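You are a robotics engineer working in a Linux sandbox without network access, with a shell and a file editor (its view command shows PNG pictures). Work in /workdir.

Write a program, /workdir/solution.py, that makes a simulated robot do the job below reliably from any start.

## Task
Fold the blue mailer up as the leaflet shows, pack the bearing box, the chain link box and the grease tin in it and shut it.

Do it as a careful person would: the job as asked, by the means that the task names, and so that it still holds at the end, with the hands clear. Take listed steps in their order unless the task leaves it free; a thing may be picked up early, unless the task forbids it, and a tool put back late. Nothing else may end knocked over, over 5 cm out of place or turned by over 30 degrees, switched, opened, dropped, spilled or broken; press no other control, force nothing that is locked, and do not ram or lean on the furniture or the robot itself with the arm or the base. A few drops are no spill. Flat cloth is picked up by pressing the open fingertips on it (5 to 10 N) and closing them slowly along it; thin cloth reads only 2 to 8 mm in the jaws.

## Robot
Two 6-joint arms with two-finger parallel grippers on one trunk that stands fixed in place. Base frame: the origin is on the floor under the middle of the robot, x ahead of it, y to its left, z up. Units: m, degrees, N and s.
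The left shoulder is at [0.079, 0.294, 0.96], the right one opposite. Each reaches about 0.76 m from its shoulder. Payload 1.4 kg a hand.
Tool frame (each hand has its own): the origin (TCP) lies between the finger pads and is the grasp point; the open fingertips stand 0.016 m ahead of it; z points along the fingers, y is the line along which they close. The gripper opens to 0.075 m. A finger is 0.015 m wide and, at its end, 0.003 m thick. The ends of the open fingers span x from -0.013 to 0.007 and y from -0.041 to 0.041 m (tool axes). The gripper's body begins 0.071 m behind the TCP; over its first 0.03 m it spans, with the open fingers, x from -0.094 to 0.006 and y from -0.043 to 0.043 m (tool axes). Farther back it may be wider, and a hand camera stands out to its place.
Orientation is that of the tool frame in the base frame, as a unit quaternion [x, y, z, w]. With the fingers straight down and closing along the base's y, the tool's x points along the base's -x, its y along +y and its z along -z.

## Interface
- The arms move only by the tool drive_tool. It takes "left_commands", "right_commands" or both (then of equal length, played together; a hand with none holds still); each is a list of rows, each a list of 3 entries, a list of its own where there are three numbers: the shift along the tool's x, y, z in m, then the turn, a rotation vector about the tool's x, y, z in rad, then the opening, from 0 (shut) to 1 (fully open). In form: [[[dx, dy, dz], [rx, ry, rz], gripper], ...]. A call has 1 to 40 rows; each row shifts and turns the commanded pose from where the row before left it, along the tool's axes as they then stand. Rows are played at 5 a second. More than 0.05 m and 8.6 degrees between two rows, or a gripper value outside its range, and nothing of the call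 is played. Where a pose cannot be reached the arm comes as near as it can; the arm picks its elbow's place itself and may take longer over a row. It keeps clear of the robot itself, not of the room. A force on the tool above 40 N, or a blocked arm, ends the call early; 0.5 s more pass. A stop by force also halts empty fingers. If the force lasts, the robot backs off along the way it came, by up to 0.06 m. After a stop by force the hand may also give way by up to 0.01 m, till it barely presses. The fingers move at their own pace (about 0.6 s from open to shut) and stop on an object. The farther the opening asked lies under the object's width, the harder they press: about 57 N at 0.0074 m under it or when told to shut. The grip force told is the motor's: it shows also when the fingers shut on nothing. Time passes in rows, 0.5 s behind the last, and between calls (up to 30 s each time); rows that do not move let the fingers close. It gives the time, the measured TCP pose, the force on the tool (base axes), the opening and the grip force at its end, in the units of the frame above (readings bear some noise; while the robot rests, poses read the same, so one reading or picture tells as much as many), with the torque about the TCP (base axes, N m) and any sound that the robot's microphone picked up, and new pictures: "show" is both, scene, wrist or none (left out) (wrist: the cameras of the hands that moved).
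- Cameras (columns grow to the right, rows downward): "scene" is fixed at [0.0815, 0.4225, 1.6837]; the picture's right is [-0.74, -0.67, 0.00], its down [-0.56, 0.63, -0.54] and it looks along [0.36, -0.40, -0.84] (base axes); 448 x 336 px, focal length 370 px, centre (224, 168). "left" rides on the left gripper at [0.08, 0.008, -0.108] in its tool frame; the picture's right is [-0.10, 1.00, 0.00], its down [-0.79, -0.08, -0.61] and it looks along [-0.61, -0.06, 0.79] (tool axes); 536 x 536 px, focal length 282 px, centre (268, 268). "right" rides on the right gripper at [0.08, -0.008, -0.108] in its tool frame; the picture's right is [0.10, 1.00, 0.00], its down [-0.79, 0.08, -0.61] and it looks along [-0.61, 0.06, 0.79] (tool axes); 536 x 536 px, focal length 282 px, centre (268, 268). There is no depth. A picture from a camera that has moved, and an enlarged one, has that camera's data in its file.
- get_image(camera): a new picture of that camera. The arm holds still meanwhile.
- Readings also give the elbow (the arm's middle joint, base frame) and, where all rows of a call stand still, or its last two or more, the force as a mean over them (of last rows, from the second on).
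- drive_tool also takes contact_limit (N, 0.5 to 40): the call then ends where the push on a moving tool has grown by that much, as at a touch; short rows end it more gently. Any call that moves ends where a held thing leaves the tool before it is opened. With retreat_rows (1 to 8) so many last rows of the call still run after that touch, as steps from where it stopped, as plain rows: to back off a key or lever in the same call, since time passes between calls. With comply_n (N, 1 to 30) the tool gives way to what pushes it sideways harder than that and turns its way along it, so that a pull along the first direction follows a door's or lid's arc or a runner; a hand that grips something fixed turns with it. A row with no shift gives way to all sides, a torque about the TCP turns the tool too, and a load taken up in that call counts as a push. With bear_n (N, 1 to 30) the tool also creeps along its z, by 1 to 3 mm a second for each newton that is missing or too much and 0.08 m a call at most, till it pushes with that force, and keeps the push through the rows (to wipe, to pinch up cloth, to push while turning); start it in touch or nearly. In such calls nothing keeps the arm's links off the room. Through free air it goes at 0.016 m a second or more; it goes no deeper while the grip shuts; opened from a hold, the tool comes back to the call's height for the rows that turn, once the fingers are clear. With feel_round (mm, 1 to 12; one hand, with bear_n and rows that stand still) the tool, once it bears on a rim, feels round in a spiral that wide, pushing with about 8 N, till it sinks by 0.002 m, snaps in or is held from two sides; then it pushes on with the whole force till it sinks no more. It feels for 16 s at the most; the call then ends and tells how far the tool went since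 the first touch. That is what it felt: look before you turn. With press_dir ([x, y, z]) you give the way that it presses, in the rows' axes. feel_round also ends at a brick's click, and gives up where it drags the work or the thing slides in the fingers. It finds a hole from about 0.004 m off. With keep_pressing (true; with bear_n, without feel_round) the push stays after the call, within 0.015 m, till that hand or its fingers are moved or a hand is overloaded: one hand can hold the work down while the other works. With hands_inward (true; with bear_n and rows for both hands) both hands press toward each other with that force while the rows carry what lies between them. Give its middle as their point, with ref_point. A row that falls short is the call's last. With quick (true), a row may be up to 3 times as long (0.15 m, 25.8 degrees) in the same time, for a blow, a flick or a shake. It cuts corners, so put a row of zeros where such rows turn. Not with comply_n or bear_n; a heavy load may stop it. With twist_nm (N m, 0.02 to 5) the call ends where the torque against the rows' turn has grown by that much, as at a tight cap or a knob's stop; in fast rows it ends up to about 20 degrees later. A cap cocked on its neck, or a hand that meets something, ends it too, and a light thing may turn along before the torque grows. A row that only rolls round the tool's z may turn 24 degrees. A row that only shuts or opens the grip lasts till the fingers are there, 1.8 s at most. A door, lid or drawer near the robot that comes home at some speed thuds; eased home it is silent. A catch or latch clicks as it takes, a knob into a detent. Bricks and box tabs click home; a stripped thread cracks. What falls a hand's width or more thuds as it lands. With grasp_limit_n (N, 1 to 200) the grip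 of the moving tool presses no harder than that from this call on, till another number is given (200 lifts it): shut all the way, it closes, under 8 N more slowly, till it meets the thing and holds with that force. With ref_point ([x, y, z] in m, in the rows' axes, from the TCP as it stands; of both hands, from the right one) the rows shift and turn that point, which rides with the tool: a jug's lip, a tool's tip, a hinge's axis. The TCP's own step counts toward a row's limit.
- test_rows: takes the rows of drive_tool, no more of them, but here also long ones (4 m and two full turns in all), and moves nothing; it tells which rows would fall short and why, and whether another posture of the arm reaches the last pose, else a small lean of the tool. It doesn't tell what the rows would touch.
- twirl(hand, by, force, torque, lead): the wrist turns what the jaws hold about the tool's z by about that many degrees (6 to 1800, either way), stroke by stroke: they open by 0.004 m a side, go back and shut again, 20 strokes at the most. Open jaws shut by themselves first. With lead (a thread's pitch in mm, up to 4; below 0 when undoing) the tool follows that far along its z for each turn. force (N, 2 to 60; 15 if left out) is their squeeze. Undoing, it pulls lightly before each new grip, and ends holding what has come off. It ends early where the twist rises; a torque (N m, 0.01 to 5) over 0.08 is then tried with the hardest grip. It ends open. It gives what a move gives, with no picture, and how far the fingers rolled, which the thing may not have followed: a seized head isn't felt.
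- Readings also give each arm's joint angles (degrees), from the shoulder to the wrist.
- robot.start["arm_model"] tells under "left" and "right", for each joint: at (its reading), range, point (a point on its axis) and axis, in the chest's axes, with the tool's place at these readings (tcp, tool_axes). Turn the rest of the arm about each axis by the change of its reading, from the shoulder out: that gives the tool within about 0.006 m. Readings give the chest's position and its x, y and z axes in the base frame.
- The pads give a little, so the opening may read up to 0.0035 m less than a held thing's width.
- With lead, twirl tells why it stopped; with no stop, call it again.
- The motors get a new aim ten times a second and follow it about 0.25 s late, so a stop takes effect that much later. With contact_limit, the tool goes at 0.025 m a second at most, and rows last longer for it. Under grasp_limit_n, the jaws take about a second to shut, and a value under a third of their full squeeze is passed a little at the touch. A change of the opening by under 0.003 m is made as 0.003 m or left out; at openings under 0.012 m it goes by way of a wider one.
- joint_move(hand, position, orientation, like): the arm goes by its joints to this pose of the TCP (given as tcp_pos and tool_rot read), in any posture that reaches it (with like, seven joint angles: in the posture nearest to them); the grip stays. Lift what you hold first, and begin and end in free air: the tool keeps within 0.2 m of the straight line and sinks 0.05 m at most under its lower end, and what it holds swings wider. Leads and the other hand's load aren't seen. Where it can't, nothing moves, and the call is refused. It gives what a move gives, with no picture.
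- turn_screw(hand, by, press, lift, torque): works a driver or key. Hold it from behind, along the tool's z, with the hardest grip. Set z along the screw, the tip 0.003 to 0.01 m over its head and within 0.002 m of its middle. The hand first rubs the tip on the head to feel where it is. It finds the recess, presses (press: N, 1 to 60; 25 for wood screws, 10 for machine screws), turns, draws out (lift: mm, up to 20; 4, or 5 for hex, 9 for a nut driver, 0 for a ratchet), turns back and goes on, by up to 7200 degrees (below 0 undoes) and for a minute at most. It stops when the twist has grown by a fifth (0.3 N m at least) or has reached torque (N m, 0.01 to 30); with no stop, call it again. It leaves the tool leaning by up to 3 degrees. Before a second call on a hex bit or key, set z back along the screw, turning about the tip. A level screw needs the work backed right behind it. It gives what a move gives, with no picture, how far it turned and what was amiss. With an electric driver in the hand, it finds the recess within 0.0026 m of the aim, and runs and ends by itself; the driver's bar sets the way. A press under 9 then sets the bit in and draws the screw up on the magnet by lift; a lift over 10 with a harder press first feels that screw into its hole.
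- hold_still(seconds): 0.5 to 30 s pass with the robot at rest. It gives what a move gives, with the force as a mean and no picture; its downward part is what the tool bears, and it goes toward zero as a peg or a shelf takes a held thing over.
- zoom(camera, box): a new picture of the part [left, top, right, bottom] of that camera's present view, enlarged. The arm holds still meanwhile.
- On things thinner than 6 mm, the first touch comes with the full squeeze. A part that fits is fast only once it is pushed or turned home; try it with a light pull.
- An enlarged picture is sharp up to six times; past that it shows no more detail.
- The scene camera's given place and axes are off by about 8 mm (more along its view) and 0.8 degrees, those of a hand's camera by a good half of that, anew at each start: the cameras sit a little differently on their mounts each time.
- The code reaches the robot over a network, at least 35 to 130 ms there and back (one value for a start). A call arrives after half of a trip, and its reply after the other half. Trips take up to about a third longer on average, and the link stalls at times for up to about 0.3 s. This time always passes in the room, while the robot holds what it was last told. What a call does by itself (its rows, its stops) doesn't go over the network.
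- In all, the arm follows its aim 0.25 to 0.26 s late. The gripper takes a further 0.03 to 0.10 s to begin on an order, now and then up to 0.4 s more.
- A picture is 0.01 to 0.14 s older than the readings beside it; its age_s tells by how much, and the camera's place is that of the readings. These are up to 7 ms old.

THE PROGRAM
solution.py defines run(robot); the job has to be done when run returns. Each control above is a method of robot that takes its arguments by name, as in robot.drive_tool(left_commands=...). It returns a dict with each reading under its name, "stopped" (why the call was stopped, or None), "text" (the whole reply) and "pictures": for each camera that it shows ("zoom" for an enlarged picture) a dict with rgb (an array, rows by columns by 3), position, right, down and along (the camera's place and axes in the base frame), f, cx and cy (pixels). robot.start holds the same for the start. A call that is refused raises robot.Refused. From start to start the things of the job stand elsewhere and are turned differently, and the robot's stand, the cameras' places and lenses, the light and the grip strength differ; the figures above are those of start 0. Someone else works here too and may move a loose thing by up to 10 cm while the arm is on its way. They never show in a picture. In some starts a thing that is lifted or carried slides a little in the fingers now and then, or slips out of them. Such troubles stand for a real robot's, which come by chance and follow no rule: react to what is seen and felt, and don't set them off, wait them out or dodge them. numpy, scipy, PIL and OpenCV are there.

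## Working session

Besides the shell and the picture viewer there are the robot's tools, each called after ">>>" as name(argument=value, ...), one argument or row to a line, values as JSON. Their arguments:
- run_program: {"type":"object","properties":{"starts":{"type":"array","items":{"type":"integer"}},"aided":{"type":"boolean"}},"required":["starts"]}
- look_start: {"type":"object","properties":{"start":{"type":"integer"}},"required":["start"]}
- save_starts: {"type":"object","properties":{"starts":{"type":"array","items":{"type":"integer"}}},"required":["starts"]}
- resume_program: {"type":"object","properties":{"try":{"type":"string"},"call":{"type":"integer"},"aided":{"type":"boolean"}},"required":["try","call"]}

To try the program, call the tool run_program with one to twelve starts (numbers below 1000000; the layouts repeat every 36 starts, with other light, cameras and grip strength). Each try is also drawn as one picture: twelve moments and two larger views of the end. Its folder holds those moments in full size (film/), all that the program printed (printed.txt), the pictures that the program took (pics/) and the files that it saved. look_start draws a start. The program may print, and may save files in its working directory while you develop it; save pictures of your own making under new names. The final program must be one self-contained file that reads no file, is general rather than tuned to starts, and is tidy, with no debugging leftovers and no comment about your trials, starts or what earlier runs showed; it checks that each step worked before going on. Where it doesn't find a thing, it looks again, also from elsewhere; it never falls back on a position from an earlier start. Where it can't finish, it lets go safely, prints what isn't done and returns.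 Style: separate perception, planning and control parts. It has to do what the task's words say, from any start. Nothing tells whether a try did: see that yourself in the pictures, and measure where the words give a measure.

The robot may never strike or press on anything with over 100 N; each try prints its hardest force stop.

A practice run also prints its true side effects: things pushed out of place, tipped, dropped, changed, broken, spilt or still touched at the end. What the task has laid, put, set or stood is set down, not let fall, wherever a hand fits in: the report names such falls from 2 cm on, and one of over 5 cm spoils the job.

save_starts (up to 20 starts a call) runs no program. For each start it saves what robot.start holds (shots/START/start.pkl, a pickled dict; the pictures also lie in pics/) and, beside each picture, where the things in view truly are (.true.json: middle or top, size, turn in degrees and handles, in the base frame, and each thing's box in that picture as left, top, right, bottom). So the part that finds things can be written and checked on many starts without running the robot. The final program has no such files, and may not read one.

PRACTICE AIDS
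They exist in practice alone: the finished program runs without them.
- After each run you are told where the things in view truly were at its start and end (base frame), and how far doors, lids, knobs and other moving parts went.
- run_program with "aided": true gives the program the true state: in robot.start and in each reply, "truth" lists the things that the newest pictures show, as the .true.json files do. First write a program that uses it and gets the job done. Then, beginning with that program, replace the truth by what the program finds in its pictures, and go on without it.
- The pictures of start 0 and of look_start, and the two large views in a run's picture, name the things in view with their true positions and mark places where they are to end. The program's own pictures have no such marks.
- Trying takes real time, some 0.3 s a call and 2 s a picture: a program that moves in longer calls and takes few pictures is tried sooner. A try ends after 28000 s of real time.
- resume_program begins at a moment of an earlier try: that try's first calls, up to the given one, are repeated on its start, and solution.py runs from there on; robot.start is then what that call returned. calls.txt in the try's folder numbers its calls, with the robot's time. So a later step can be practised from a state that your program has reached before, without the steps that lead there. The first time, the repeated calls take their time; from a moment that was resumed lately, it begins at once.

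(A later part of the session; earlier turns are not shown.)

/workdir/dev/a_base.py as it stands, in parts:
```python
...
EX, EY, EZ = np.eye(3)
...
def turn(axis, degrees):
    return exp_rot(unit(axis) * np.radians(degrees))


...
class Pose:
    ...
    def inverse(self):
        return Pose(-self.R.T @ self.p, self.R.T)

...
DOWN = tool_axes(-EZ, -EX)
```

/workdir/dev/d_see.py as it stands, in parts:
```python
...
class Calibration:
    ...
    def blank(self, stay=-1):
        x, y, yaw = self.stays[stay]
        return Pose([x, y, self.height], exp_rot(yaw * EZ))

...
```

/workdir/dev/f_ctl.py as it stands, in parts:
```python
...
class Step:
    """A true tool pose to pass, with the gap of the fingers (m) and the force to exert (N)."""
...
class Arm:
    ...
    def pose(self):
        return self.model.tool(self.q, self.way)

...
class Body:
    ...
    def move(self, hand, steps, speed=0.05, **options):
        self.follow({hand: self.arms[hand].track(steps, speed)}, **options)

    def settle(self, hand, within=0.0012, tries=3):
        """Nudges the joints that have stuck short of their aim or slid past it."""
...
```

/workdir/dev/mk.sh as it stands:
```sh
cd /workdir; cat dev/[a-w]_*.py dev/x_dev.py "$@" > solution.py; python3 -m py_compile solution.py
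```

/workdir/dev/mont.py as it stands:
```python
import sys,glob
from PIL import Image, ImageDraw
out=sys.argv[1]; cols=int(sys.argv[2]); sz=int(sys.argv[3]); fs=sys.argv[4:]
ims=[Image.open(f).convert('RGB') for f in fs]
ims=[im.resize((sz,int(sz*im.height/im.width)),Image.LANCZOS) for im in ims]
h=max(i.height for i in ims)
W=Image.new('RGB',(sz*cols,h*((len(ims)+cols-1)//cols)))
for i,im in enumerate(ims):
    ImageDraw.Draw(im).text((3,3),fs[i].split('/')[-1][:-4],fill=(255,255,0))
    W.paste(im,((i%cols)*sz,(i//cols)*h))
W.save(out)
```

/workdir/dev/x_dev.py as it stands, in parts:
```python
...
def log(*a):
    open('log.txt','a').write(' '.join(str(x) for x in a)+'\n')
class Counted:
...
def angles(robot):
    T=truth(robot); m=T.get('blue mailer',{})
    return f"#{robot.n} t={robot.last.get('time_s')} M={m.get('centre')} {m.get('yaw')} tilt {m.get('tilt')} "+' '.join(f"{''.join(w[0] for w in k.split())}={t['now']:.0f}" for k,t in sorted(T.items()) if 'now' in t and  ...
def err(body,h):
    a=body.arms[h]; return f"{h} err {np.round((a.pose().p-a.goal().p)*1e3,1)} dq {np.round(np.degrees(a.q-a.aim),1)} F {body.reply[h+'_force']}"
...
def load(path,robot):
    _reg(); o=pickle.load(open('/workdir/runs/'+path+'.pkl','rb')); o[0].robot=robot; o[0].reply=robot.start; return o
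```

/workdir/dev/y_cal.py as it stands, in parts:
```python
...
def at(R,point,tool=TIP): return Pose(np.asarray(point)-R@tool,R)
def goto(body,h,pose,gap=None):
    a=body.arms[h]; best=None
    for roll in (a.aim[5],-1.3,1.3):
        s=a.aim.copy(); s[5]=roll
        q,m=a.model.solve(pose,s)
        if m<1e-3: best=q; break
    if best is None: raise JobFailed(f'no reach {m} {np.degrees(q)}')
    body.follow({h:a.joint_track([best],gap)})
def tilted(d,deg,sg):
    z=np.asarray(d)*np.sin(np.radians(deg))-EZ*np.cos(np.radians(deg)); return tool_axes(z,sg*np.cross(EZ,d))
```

```bash
cd /workdir; d=$(ls -d runs/* | tail -1); cat $d/log.txt | cut -c1-330; tail -5 $d/printed.txt; tail -2 $d/calls.txt
```

```text
[0.8 0.8 1.1 1.  1.9 0.5 0.6 0.3]
[0.8 0.8 1.1 1.  1.9 0.5 0.6 0.3 0.6 1.2 0.7 0.9 1.1 0.8 0.5 0.5]
CHECKPOINT c0 35
['model.py', 'x_dev.py', 'd_see.py', 'e2.py', 'f_ctl.py', 'e4.py', 'c_arm.py', 'e1.py', 'kin.py', 'e3.py', 'lib0.py', 'a_base.py', 'b_model.py', 'mk.sh', 'fit0.py', 'e7.py', 'y_cal.py', 'mont.py', 'e5.py', 'e6.py', 'lib1.py'] /workdir/runs/010_start22
dict_keys(['stopped', 'text', 'taken', 'truth', 'pictures'])
0.006 right err [-2.2 -2.9  0.2] dq [-0.  -0.4  0.6  0.3 -0.1 -0.2] F [-0.3, -0.3, 0.6] [-0.0028 -0.0435  0.0059]
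0.004 right err [-3.4 -3.3 -1. ] dq [ 0.1 -0.2  0.5  0.6 -0.1 -0.2] F [-1.1, -1.2, 1.7] [-0.0037 -0.0434  0.0029]
0.002 right err [-2.7 -3.8  1.1] dq [-0.  -0.5  0.4  0.9 -0.1 -0.2] F [-1.3, -2.8, 2.8] [-0.003  -0.044   0.0029]
0 right err [-2.7 -3.8  3.1] dq [-0.  -0.7  0.3  1.2 -0.1 -0.3] F [-1.5, -3.3, 3.6] [-0.0029 -0.0441  0.0029]
-0.002 right err [-2.5 -3.8  4.4] dq [-0.  -0.9  0.2  1.5 -0.1 -0.4] F [-2.8, -2.7, 5.7] [-0.0029 -0.044   0.0022]
-0.004 right err [-3.2 -3.3  6.3] dq [ 0.1 -1.1  0.2  1.8 -0.1 -0.3] F [-2.5, -4.1, 7.6] [-0.0036 -0.0434  0.0022]
-0.008 right err [-2.6 -3.7 10.4] dq [-0.  -1.6  0.   2.4 -0.1 -0.3] F [-2.3, -3.2, 8.0] [-0.003  -0.0439  0.0022]
right err [-2.5 -4.9  2.9] dq [-0.1 -0.7  0.3  1.4 -0.1 -0.2] F [-0.2, 0.7, 5.0]
0.24 0.005 [  1.4 240.5   3.6] left err [ 1.2  0.5 -1.4] dq [ 0.  -0.2  0.3 -0.8 -0.  -0.1] F [-2.2, -1.6, 1.7] #51 t=98.3 M=[0.364, 0.139, 0.741] -87.0 tilt 0 
0.24 0 [ -1.8 240.2  -1. ] left err [-2.4 -0.1 -1.9] dq [-0.   0.2  0.3 -0.1  0.3 -0.5] F [0.0, -0.4, 0.8] #55 t=102.4 M=[0.364, 0.139, 0.741] -87.0 tilt 0 
0.24 -0.003 [ -2.9 239.9  -3.3] left err [-1.9  0.9 -0.1] dq [-0.1  0.1 -0.1  0.5  0.4 -0.5] F [-1.4, -1.2, 3.7] #56 t=103.4 M=[0.364, 0.139, 0.741] -87.0 tilt 0 
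0.24 -0.003 [ -3.3 239.8  -3.8] left err [-3.3  0.7 -0.8] dq [-0.2  0.2  0.1  0.5  0.4 -0.5] F [-1.5, -1.9, 4.2] #57 t=104.3 M=[0.364, 0.139, 0.741] -87.0 tilt 0 
0.232 -0.003 [ -2.7 239.4  -4.4] left err [-2.2  4.3  0.2] dq [-0.6 -0.6  0.6 -0.5  0.8  0.2] F [1.0, 3.9, 1.9] #58 t=105.5 M=[0.364, 0.139, 0.741] -87.0 tilt 0 
#59 t=None M=[0.364, 0.139, 0.741] -87.0 tilt 0 
0.226 -0.003 [  0.2 233.8  -3.9] left err [-0.3  7.3 -0.8] dq [-0.7 -0.8  0.5 -1.2  1.1  0.1] F [1.5, 5.2, 1.6] #60 t=106.9 M=[0.364, 0.139, 0.741] -87.0 tilt 0 
#61 t=None M=[0.364, 0.139, 0.741] -87.0 tilt 0 
0.222 -0.003 [  1.4 230.4  -3.7] left err [ 0.9  7.9 -0.6] dq [-0.8 -0.7  0.2 -1.   1.1  0.2] F [2.3, 6.1, 2.3] #62 t=108.0 M=[0.364, 0.139, 0.741] -87.0 tilt 0 
#63 t=None M=[0.364, 0.139, 0.741] -87.0 tilt 0 
0.216 -0.003 [  1.6 224.   -4.1] left err [ 1.   7.5 -1. ] dq [-0.8 -0.8  0.4 -1.3  1.   0.1] F [1.5, 3.8, 1.0] #64 t=109.2 M=[0.364, 0.139, 0.741] -87.0 tilt 0 
#65 t=None M=[0.364, 0.138, 0.741] -87.0 tilt 0 
0.21 -0.003 [  2.4 218.9  -4. ] left err [ 1.9  8.4 -0.9] dq [-0.8 -0.6 -0.1 -1.   1.1  0.2] F [2.8, 3.8, 1.0] #66 t=110.5 M=[0.364, 0.133, 0.742] -87.0 tilt 0 
#67 t=None M=[0.364, 0.133, 0.741] -87.0 tilt 0 
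0.21 0.002 [ -1.2 210.1   2.8] left err [-1.6 -0.3  1.2] dq [-0.1 -0.4  0.5 -0.1  0.1  0.4] F [1.4, 2.4, -2.2] #68 t=111.7 M=[0.364, 0.131, 0.741] -87.0 tilt 0 
#69 t=None M=[0.364, 0.131, 0.741] -87.0 tilt 0 
0.21 0.008 [ -2.5 209.1   8.4] left err [-2.3 -0.9  0.4] dq [-0.1 -0.4  0.8 -0.4  0.   0.5] F [1.7, 2.1, -2.7] #70 t=112.9 M=[0.364, 0.131, 0.741] -87.0 tilt 0 
#71 t=None M=[0.364, 0.131, 0.741] -87.0 tilt 0 
0.21 0.015 [ -3.5 208.7  15.7] left err [-3.2 -1.4  0.6] dq [-0.1 -0.4  0.9 -0.2  0.1  0.5] F [2.0, 2.0, -1.0] #72 t=114.2 M=[0.364, 0.131, 0.741] -87.0 tilt 0 
#73 t=None M=[0.364, 0.131, 0.741] -87.0 tilt 0 
0.2 0.025 [ -2.  200.4  24.7] left err [-1.3  0.6 -0.7] dq [-0.2  0.   0.2 -0.1  0.2  0.3] F [2.0, 2.3, -1.7] #74 t=115.8 M=[0.364, 0.131, 0.741] -87.0 tilt 0 
#75 t=None M=[0.364, 0.131, 0.741] -87.0 tilt 0 
0.19 0.03 [ -0.5 190.9  29.6] left err [-0.3  0.9 -0.4] dq [-0.2  0.2 -0.2  0.2  0.1  0.3] F [3.0, 1.5, -1.8] #76 t=117.2 M=[0.364, 0.131, 0.741] -87.0 tilt 0 
#77 t=None M=[0.364, 0.131, 0.741] -87.0 tilt 0 
0.17 0.03 [ -0.4 171.8  30.2] left err [-0.2  1.7  0.2] dq [-0.2  0.2 -0.3  0.4  0.2  0.2] F [2.0, 2.1, -0.5] #78 t=119.1 M=[0.364, 0.131, 0.741] -87.0 tilt 0 
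#79 t=None M=[0.364, 0.131, 0.741] -87.0 tilt 0 
78 119.1 s drive_tool
79 119.1 s get_image
```

```bash
cd /workdir; p=runs/010_start22; python3 dev/mont.py tmp/a.png 3 500 $p/pics/063_left.png $p/pics/067_left.png $p/pics/071_left.png $p/film/1[01]*.png; ls $p/film
```

```text
00_0s.png
01_15s.png
02_20s.png
03_33s.png
04_50s.png
05_58s.png
06_70s.png
07_80s.png
08_91s.png
09_104s.png
10_110s.png
11_119s.pngTraceback (most recent call last):
  File "/workdir/dev/mont.py", line 4, in <module>
    ims=[Image.open(f).convert('RGB') for f in fs]
         ~~~~~~~~~~^^^
    fp = builtins.open(filename, "rb")
FileNotFoundError: [Errno 2] No such file or directory: 'runs/010_start22/pics/063_left.png'
```

View /workdir/tmp/a.png

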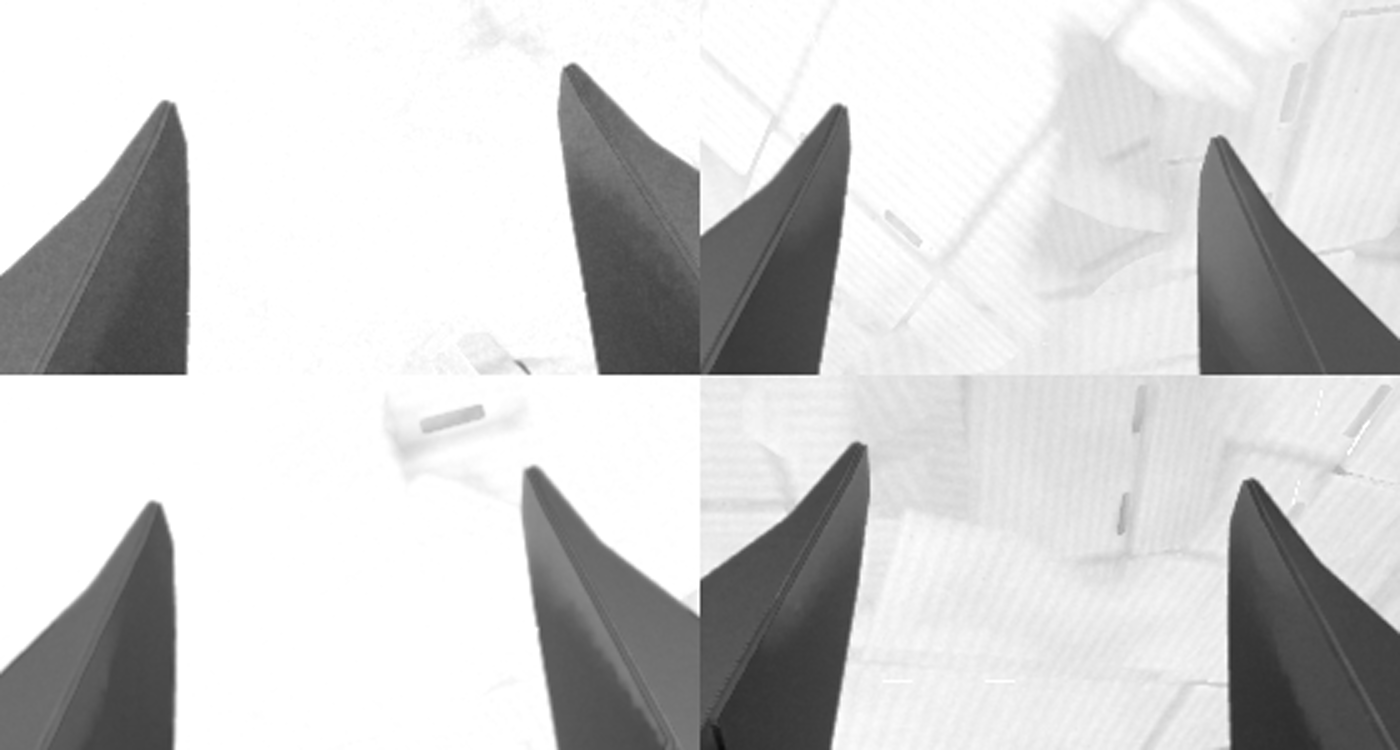

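```bash
cd /workdir; p=runs/010_start22; ls $p/pics | grep png | tr '\n' ' '; rm tmp/a.png; python3 dev/mont.py tmp/a.png 3 440 $(ls $p/pics/*png | tail -9 | sed -n '1p;3p;5p') $p/film/1[01]*.png
```

```text
000_left.png 000_right.png 000_scene.png 004_left.png 006_left.png 009_left.png 012_left.png 014_left.png 017_left.png 019_left.png 022_left.png 026_right.png 028_right.png 031_right.png 033_right.png 036_right.png 039_right.png 041_right.png 044_right.png 046_left.png 074_left.png 076_left.png 078_left.png 080_left.png 083_left.png 085_left.png 087_left.png 089_left.png 091_left.png 094_left.png 096_left.png 
```

View /workdir/tmp/a.png

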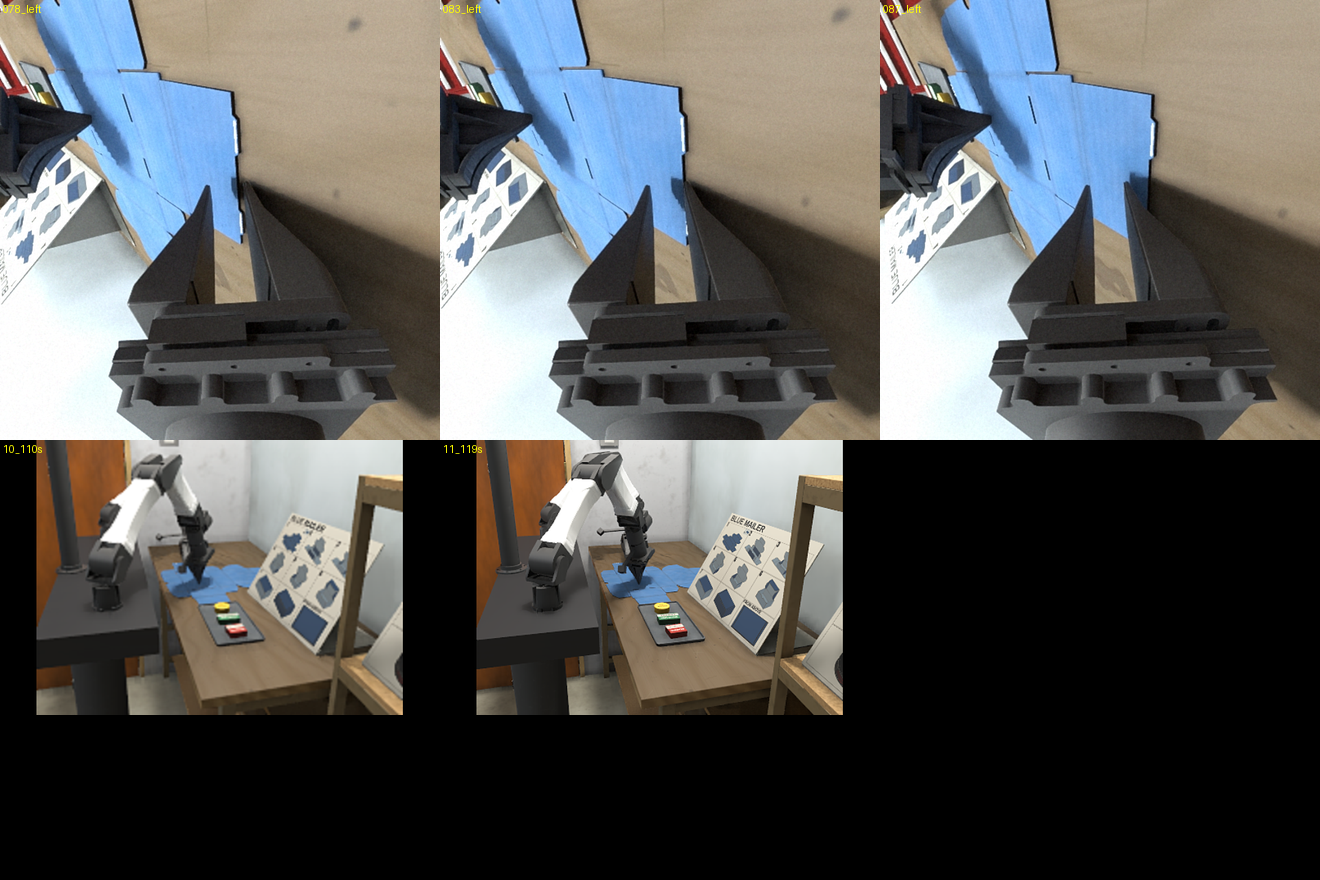

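```bash
cd /workdir; cat >> dev/y_cal.py <<'E'
def hold(body,B,h,xy,R,F=12):
    goto(body,h,at(R,B@[*xy,.06]),0)
    body.move(h,[Step(at(R,B@[*xy,.008]))]); body.settle(h)
    body.move(h,[Step(at(R,B@[*xy,0]),speed=.02),Step(at(R,B@[*xy,0]),force=[0,0,-F/2]),Step(at(R,B@[*xy,0]),force=[0,0,-F])]); log('hold',err(body,h))
E
cat > dev/e8.py <<'E'
def run(robot):
    robot=Counted(robot,35); body,cal=load('010_start22/c0',robot); B=cal.blank()
    hold(body,B,'right',(0,-.04),turn(EZ,50)@turn(EY,-25)@DOWN,14)
    d=-B.R[:,1]; L=body.arms['left']
    for tilt,F in ((50,3),(50,5),(25,3),(5,3)):
        R=tilted(d,tilt,-1); sg=np.sign(-R[2,1]); gap=0.03; low=np.array([0,sg*(gap/2+.003),.016])
        goto(body,'left',at(R,B@[0,.24,.03],low),gap)
        def st(y,z,F=np.zeros(3)):
            body.move('left',[Step(at(R,B@[0,y,z],low),force=F)],speed=.02); log(y,z,np.round(B.inverse()@(L.pose()@low)*1e3,1),body.reply['left_force'],angles(robot))
        log('---',tilt,F)
        st(.231,.004); body.settle('left')
        st(.231,-.004); st(.225,-.004,d*F)
        for z in (-.002,0,.003,.007,.012): st(.225,z,d*F)
        robot.get_image(camera='left')
        st(.245,.03)
E
sh dev/mk.sh dev/y_cal.py dev/e8.py; cat > dev/show.sh <<'E'
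cd /workdir; d=$(ls -d runs/* | tail -1); echo $d; cat $d/log.txt | cut -c1-${1:-260}; tail -3 $d/printed.txt
E
```

```text
(no output)
```

>>> resume_program(
  try="010_start22",
  call=35,
  aided=true,
)

```text
start 22: the program ran to its end; ended at 145 s after 55 calls; force stops 0; side effects: spares mailer is still touched; picture: runs/011_start22/film.png
truly, at the start (base frame, m): blue mailer middle [0.364, 0.139, 0.741], turned -87.0 degrees; bearing box middle [0.376, -0.298, 0.752], turned -177.0 degrees; blue mailer inside top [0.368, 0.14, 0.743], turned -87.0 degrees; chain link box middle [0.377, -0.224, 0.752], turned 176.0 degrees; grease tin middle [0.378, -0.152, 0.753], turned 180.0 degrees; blue mailer right front ear middle [0.283, 0.021, 0.741], turned to -0.0 degrees (shut 90.0, open 0.0); blue mailer front wall middle [0.277, 0.135, 0.741], turned to 0.0 degrees (shut 90.0, open 0.0); blue mailer right outer wall middle [0.37, 0.015, 0.741], turned to -0.0 degrees (shut 90.0, open 0.0); blue mailer right wall top middle [0.372, -0.02, 0.741], turned to 0.0 degrees (shut 90.0, open 0.0); blue mailer right back ear middle [0.456, 0.029, 0.741], turned to 0.0 degrees (shut 90.0, open 0.0); blue mailer back wall middle [0.452, 0.143, 0.741], turned to -0.0 degrees (shut 90.0, open 0.0); blue mailer right inner wall middle [0.373, -0.054, 0.741], turned to 0.0 degrees (shut 90.0, open 0.0); blue mailer left front ear middle [0.272, 0.25, 0.741], turned to -0.0 degrees (shut 90.0, open 0.0); blue mailer left outer wall middle [0.358, 0.264, 0.741], turned to -0.0 degrees (shut 90.0, open 0.0); spares tray middle [0.377, -0.224, 0.745], turned 180.0 degrees; blue mailer left back ear middle [0.445, 0.258, 0.741], turned to 0.0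 degrees (shut 90.0, open 0.0)
truly, at the end (base frame, m): blue mailer middle [0.364, 0.139, 0.741], turned -87.0 degrees; bearing box middle [0.376, -0.298, 0.752], turned -177.0 degrees; blue mailer inside top [0.368, 0.139, 0.743], turned -87.0 degrees; chain link box middle [0.377, -0.224, 0.752], turned 176.0 degrees; grease tin middle [0.378, -0.152, 0.753], turned 180.0 degrees; blue mailer left inner wall middle [0.355, 0.333, 0.743], turned to 0.9 degrees (shut 90.0, open 0.0); blue mailer right outer wall middle [0.37, 0.014, 0.742], turned to 0.0 degrees (shut 90.0, open 0.0); blue mailer left wall top middle [0.357, 0.299, 0.742], turned to 0.8 degrees (shut 90.0, open 0.0); blue mailer front wall middle [0.277, 0.135, 0.742], turned to 0.0 degrees (shut 90.0, open 0.0); blue mailer back wall middle [0.452, 0.143, 0.741], turned to 0.0 degrees (shut 90.0, open 0.0); blue mailer right front ear middle [0.283, 0.02, 0.742], turned to 0.0 degrees (shut 90.0, open 0.0); blue mailer left outer wall middle [0.358, 0.264, 0.742], turned to 0.0 degrees (shut 90.0, open 0.0); blue mailer right wall top middle [0.372, -0.021, 0.742], turned to -0.0 degrees (shut 90.0, open 0.0); blue mailer right back ear middle [0.456, 0.028, 0.742], turned to 0.0 degrees (shut 90.0, open 0.0); blue mailer left front ear middle [0.272, 0.25, 0.742], turned to 0.0 degrees (shut 90.0, open 0.0); blue mailer right inner wall middle [0.373, -0.055, 0.742], turned to -0.0 degrees (shut 90.0, open 0.0)
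truly, parts that move: blue mailer right front ear turns from 90 (shut) to 0 (open) degrees: -0 at the start, -0 to -0 on the way, 0 at the end; blue mailer front wall turns from 90 (shut) to 0 (open) degrees: 0 at the start, 0 to 0 on the way, 0 at the end; blue mailer right outer wall turns from 90 (shut) to 0 (open) degrees: -0 at the start, -0 to -0 on the way, 0 at the end; blue mailer right wall top turns from 90 (shut) to 0 (open) degrees: 0 at the start, 0 to 0 on the way, -0 at the end; blue mailer right back ear turns from 90 (shut) to 0 (open) degrees: 0 at the start, 0 to 0 on the way, 0 at the end; blue mailer back wall turns from 90 (shut) to 0 (open) degrees: -0 at the start, -0 to -0 on the way, 0 at the end; blue mailer right inner wall turns from 90 (shut) to 0 (open) degrees: 0 at the start, 0 to 0 on the way, -0 at the end; blue mailer left front ear turns from 90 (shut) to 0 (open) degrees: -0 at the start, -0 to -0 on the way, 0 at the end
```

```bash
sh /workdir/dev/show.sh
```

```text
runs/011_start22
hold right err [-4.8 -2.8 -2.4] dq [ 0.1  0.2 -0.1  1.2 -0.5  0.3] F [-1.4, -1.2, 17.9]
--- 50 3
0.231 0.004 [ -1.  233.3   3.6] [-0.3, -0.2, 1.1] #42 t=90.2 M=[0.364, 0.139, 0.741] -87.0 tilt 0 
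0.231 -0.004 [ -1.2 229.9  -3.4] [1.0, 3.4, 4.5] #44 t=92.4 M=[0.364, 0.139, 0.741] -87.0 tilt 0 
0.225 -0.004 [ -1.2 224.7  -3.6] [2.5, 5.2, -0.9] #45 t=93.6 M=[0.364, 0.139, 0.741] -87.0 tilt 0 
0.225 -0.002 [ -0.9 224.2  -1.9] [2.4, 4.7, -2.3] #46 t=94.5 M=[0.364, 0.139, 0.741] -87.0 tilt 0 
0.225 0 [ -1.  223.6   0.4] [1.9, 4.9, -2.2] #47 t=95.5 M=[0.364, 0.139, 0.741] -87.0 tilt 0 low=1
0.225 0.003 [ -0.9 223.7   3.9] [1.0, 5.7, -1.5] #48 t=96.5 M=[0.364, 0.139, 0.741] -87.0 tilt 0 liw=1 low=1 lwt=1
0.225 0.007 [ -0.9 223.2   9.2] [1.8, 5.3, -0.5] #49 t=97.4 M=[0.364, 0.139, 0.741] -87.0 tilt 0 liw=2 low=2 lwt=2
0.225 0.012 [ -1.  222.6  12.9] [1.7, 4.5, -2.0] #50 t=98.6 M=[0.364, 0.139, 0.741] -87.0 tilt 0 liw=3 low=4 lwt=3
0.245 0.03 [ -0.8 241.8  31.8] [0.6, -0.3, -1.9] #52 t=100.8 M=[0.364, 0.139, 0.741] -87.0 tilt 0 liw=1 lwt=1
--- 50 5
0.231 0.004 [ -0.7 232.4   5.3] [-0.4, 0.4, 1.4] #54 t=104.0 M=[0.364, 0.139, 0.741] -87.0 tilt 0 liw=1 lwt=1
0.231 -0.004 [ -0.8 229.5  -3.9] [-3.1, -1.3, 1.6] #57 t=107.0 M=[0.364, 0.139, 0.741] -87.0 tilt 0 liw=1 lwt=1
0.225 -0.004 [ -0.1 223.7  -3.1] [0.8, 7.6, -1.0] #58 t=108.3 M=[0.364, 0.139, 0.741] -87.0 tilt 0 
0.225 -0.002 [  0.3 223.9  -0.9] [0.9, 6.9, -1.7] #59 t=109.3 M=[0.364, 0.139, 0.741] -87.0 tilt 0 low=1
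0.225 0 [  0.6 224.1  -0.5] [1.2, 7.3, -1.5] #60 t=110.3 M=[0.364, 0.139, 0.741] -87.0 tilt 0 low=1
0.225 0.003 [ -4.8 210.7  10.3] [0.5, 1.1, -1.9] #61 t=111.2 M=[0.364, 0.139, 0.741] -87.0 tilt 0 liw=1 lwt=1
0.225 0.007 [ -8.5 204.5  16.9] [1.6, 1.5, -2.0] #62 t=112.2 M=[0.364, 0.139, 0.741] -87.0 tilt 0 liw=1 lwt=1
0.225 0.012 [ -8.3 204.6  21.7] [1.6, 1.9, -1.6] #63 t=113.4 M=[0.364, 0.139, 0.741] -87.0 tilt 0 liw=1 lwt=1
0.245 0.03 [ -1.9 242.8  30.9] [-1.1, -0.8, -1.2] #65 t=115.6 M=[0.364, 0.139, 0.741] -87.0 tilt 0 liw=1 lwt=1
--- 25 3
0.231 0.004 [ -2.1 233.    4.3] [0.1, 1.7, 2.3] #67 t=119.3 M=[0.364, 0.139, 0.741] -87.0 tilt 0 liw=1 lwt=1
0.231 -0.004 [ -0.6 231.6  -3.2] [-2.1, -0.5, 2.9] #69 t=121.7 M=[0.364, 0.139, 0.741] -87.0 tilt 0 liw=1 lwt=1
0.225 -0.004 [ -1.4 224.3  -2.5] [1.3, 4.5, -1.5] #70 t=122.8 M=[0.364, 0.139, 0.741] -87.0 tilt 0 liw=1 lwt=1
0.225 -0.002 [ -1.6 224.   -0.9] [2.1, 4.9, -1.8] #71 t=123.8 M=[0.364, 0.139, 0.741] -87.0 tilt 0 liw=1 low=1 lwt=1
0.225 0 [ -2.5 223.7   1.4] [-1.4, 3.0, -2.1] #72 t=124.8 M=[0.364, 0.139, 0.741] -87.0 tilt 0 liw=1 low=2 lwt=1
0.225 0.003 [ -2.3 223.8   4.7] [-1.8, 2.4, -2.0] #73 t=125.7 M=[0.364, 0.139, 0.741] -87.0 tilt 0 liw=1 low=3 lwt=2
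0.225 0.007 [ -2.7 223.1   8.3] [-0.5, 2.7, -1.3] #74 t=126.7 M=[0.364, 0.139, 0.741] -87.0 tilt 0 liw=2 low=4 lwt=2
0.225 0.012 [ -2.8 222.5  13. ] [-1.2, 2.8, -2.0] #75 t=127.9 M=[0.364, 0.139, 0.741] -87.0 tilt 0 liw=3 low=6 lwt=3
0.245 0.03 [ -1.8 243.   30.9] [-0.5, -0.8, -1.5] #77 t=130.1 M=[0.364, 0.139, 0.741] -87.0 tilt 0 liw=1
--- 5 3
0.231 0.004 [ -3.4 233.7   3. ] [-0.7, 1.1, 1.2] #79 t=133.6 M=[0.364, 0.139, 0.741] -87.0 tilt 0 liw=1
0.231 -0.004 [ -2.2 231.1  -2.7] [1.8, -0.1, 4.2] #82 t=136.7 M=[0.364, 0.139, 0.741] -87.0 tilt 0 
0.225 -0.004 [ -2.2 229.6  -2.7] [0.3, 5.0, 6.8] #83 t=137.9 M=[0.364, 0.139, 0.741] -87.0 tilt 0 
0.225 -0.002 [ -4.  224.7  -3.4] [-0.5, 4.9, -2.4] #84 t=138.8 M=[0.364, 0.139, 0.741] -87.0 tilt 0 
0.225 0 [ -2.8 224.8   0.1] [0.0, 4.7, -1.9] #85 t=139.8 M=[0.364, 0.139, 0.741] -87.0 tilt 0 low=1
0.225 0.003 [ -2.9 224.8   3.4] [-0.6, 4.7, -1.1] #86 t=140.8 M=[0.364, 0.139, 0.741] -87.0 tilt 0 low=2 lwt=1
0.225 0.007 [ -3.4 224.6   6.9] [-1.0, 3.3, -0.7] #87 t=141.7 M=[0.364, 0.139, 0.741] -87.0 tilt 0 liw=1 low=3 lwt=2
0.225 0.012 [ -3.8 224.   12.3] [-1.2, 2.7, -1.1] #88 t=142.9 M=[0.364, 0.139, 0.741] -87.0 tilt 0 liw=2 low=4 lwt=3
0.245 0.03 [ -2.  241.2  31.4] [0.2, -0.9, -1.6] #90 t=145.2 M=[0.364, 0.139, 0.741] -87.0 tilt 0 liw=1 lwt=1
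```

```bash
cd /workdir; ls; ls dev; wc -l dev/*.py; cat dev/a_base.py dev/b_model.py
```

```text
__pycache__
dev
pics
runs
shots
solution.py
start0
tmp
a_base.py
b_model.py
c_arm.py
d_see.py
e1.py
e2.py
e3.py
e4.py
e5.py
e6.py
e7.py
e8.py
f_ctl.py
fit0.py
kin.py
lib0.py
lib1.py
mk.sh
model.py
mont.py
show.sh
x_dev.py
y_cal.py
  100 dev/a_base.py
  106 dev/b_model.py
  133 dev/c_arm.py
  222 dev/d_see.py
   20 dev/e1.py
   16 dev/e2.py
   21 dev/e3.py
   14 dev/e4.py
    8 dev/e5.py
   43 dev/e6.py
   22 dev/e7.py
   15 dev/e8.py
  163 dev/f_ctl.py
   46 dev/fit0.py
   27 dev/kin.py
   37 dev/lib0.py
   77 dev/lib1.py
   21 dev/model.py
   11 dev/mont.py
   29 dev/x_dev.py
   53 dev/y_cal.py
 1184 total
"""Fold the blue roll-end mailer, pack the three spares into it and shut it."""
import cv2
import numpy as np
from scipy.ndimage import gaussian_filter, map_coordinates
from scipy.spatial.transform import Rotation

HANDS = ("left", "right")
MM = 1e-3
EX, EY, EZ = np.eye(3)
FULL_GAP = 0.075


class JobFailed(Exception):
    """A step could not be done."""


# =============================================================================
# Geometry
# =============================================================================

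def unit(v):
    v = np.asarray(v, float)
    return v / np.linalg.norm(v)


def skew(v):
    return np.array([[0, -v[2], v[1]], [v[2], 0, -v[0]], [-v[1], v[0], 0.0]])


def exp_rot(v):
    angle = np.linalg.norm(v)
    if angle < 1e-12:
        return np.eye(3)
    k = skew(np.asarray(v) / angle)
    return np.eye(3) + np.sin(angle) * k + (1 - np.cos(angle)) * k @ k


def log_rot(m):
    v = np.array([m[2, 1] - m[1, 2], m[0, 2] - m[2, 0], m[1, 0] - m[0, 1]]) / 2
    sine, cosine = np.linalg.norm(v), (np.trace(m) - 1) / 2
    if cosine < -0.9:
        return Rotation.from_matrix(m).as_rotvec()
    return v if sine < 1e-12 else v * np.arctan2(sine, cosine) / sine


def turn(axis, degrees):
    return exp_rot(unit(axis) * np.radians(degrees))


def tool_axes(z, x):
    """Tool orientation with the fingers along z and the camera side toward x."""
    z = unit(z)
    x = unit(np.asarray(x, float) - z * np.dot(x, z))
    return np.column_stack([x, np.cross(z, x), z])


def wrap(degrees, period=360.0):
    return (degrees + period / 2) % period - period / 2


def heading(v):
    return np.degrees(np.arctan2(v[1], v[0]))


class Pose:
    """A rigid transform: position p and orientation R."""

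    def __init__(self, p=(0, 0, 0), R=None):
        self.p = np.array(p, float)
        self.R = np.eye(3) if R is None else np.array(R, float)

    def __matmul__(self, other):
        if isinstance(other, Pose):
            return Pose(self.p + self.R @ other.p, self.R @ other.R)
        return np.asarray(other, float) @ self.R.T + self.p

    def inverse(self):
        return Pose(-self.R.T @ self.p, self.R.T)

    def shifted(self, d):
        return Pose(self.p + d, self.R)

    def toward(self, other, share):
        return Pose(self.p + share * (other.p - self.p),
                    self.R @ exp_rot(share * log_rot(self.R.T @ other.R)))

    def gap(self, other):
        """Distance in m and angle in degrees to another pose."""
        return (np.linalg.norm(other.p - self.p),
                np.degrees(np.linalg.norm(log_rot(self.R.T @ other.R))))


def about(point, axis, degrees):
    R = turn(axis, degrees)
    return Pose(point - R @ np.asarray(point, float), R)


DOWN = tool_axes(-EZ, -EX)


# =============================================================================
# The mailer: its own frame has the origin on the middle of the floor's upper
# face, x toward the lid, y to the left and z up.
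# =============================================================================

CARD = 0.003
HALF_DEPTH, HALF_WIDTH, WALL = 0.0564, 0.0933, 0.0628


class Panel:
    """A flat piece of the blank, hinged to its parent; a positive angle folds it up."""

    def __init__(self, parent, hinge, axis, outline):
        self.parent = parent
        self.hinge = np.r_[np.array(hinge) * MM, -CARD / 2]
        self.axis = np.r_[axis, 0.0]
        self.outline = np.c_[np.array(outline, float) * MM, np.zeros(len(outline))]


def _mirrored(points):
    return [(x, -y) for x, y in points]


def _both_sides(half):
    return half + _mirrored(half)[::-1]


def _blank():
    panels = {
        "floor": Panel(None, (0, 0), (1, 0), _both_sides([(-56.4, 93.3), (56.4, 93.3)])),
        "front": Panel("floor", (-56.4, 0), (0, 1), _both_sides(
            [(-108.6, 3), (-111, 8.5), (-119, 11.4), (-119, 90), (-56.4, 90)])),
        "back": Panel("floor", (56.4, 0), (0, -1), _both_sides([(56.4, 90), (119.3, 90)])),
        "lid": Panel("back", (119.3, 0), (0, -1), _both_sides([(119.3, 82.3), (228.6, 82.3)])),
        "tuck": Panel("lid", (228.6, 0), (0, -1), _both_sides(
            [(228.6, 77.3), (265, 77.3), (273, 75.6), (280, 71), (284.4, 64), (286, 56)])),
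    }
    ear = [(59.5, 89.9), (59.5, 138.3), (64, 142.4), (101, 142.4), (115.2, 117), (117, 89.9)]
    sides = [
        ("ear_back", "back", (88, 89.9), ear),
        ("ear_front", "front", (-88, 89.9), [(-x, y) for x, y in ear]),
        ("outer", "floor", (0, 93.3), [(-56.4, 93.3), (-57.8, 98), (-57.8, 156.3),
                                       (57.8, 156.3), (57.8, 98), (56.4, 93.3)]),
        ("top", "outer", (0, 156.3), [(-53.7, 156.3), (-53.7, 163), (53.7, 163), (53.7, 156.3)]),
        ("inner", "top", (0, 163), [(-53.7, 163), (-50.5, 223.8), (50.5, 223.8), (53.7, 163)]),
        ("wing", "lid", (174, 81.6), [(122, 81.6), (123, 89), (127, 99.3), (136, 112.7),
                                      (149.7, 124.5), (168.5, 135.9), (203.4, 135.9), (222, 81.6)]),
    ]
    for side in (1, -1):
        for name, parent, (x, y), outline in sides:
            panels[sided(name, side)] = Panel(
                parent if parent in panels else sided(parent, side), (x, side * y), (side, 0),
                outline if side > 0 else _mirrored(outline))
    return panels


def sided(name, side):
    return name + ("_left" if side > 0 else "_right")


PANELS = _blank()
SLOTS = [np.array([(sx * x, sy * y, 0) for x, y in ((18, 84.6), (41.6, 84.6), (41.6, 89), (18, 89))]) * MM
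         for sx in (1, -1) for sy in (1, -1)]


def panel_poses(angles):
    """Where each panel's flat coordinates go, in the mailer's frame, at these fold angles."""
    poses = {"floor": Pose()}
    for name, panel in PANELS.items():
        if panel.parent:
            poses[name] = poses[panel.parent] @ about(panel.hinge, panel.axis, angles.get(name, 0.0))
    return poses


def in_outline(outline, point):
    return cv2.pointPolygonTest((outline[:, :2] / MM).astype("f4"),
                                (float(point[0] / MM), float(point[1] / MM)), False) >= 0


def outline_samples(outline, spacing):
    """Points along an outline and the outward normals there."""
    for a, b in zip(outline, np.roll(outline, -1, 0)):
        length = np.linalg.norm(b - a)
        if length < 0.006:
            continue
        along = (b - a) / length
        normal = np.cross(along, EZ)
        if in_outline(outline, (a + b) / 2 + normal * 0.5 * MM):
            normal = -normal
        for s in np.linspace(0.002, length - 0.002, max(2, int(length / spacing))):
            yield a + along * s, normal


def _flat_rim():
    rim = [(p, -n) for slot in SLOTS for p, n in outline_samples(slot, 0.005)]
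    for panel in PANELS.values():
        for p, n in outline_samples(panel.outline, 0.005):
            at_tab = abs(p[1]) > 0.22 and 0.016 < abs(p[0]) < 0.044
            if not at_tab and not any(in_outline(q.outline, p + n * 0.004) for q in PANELS.values()):
                rim.append((p, n))
    return np.array([p for p, _ in rim]), np.array([n for _, n in rim])


FLAT_RIM = _flat_rim()
```

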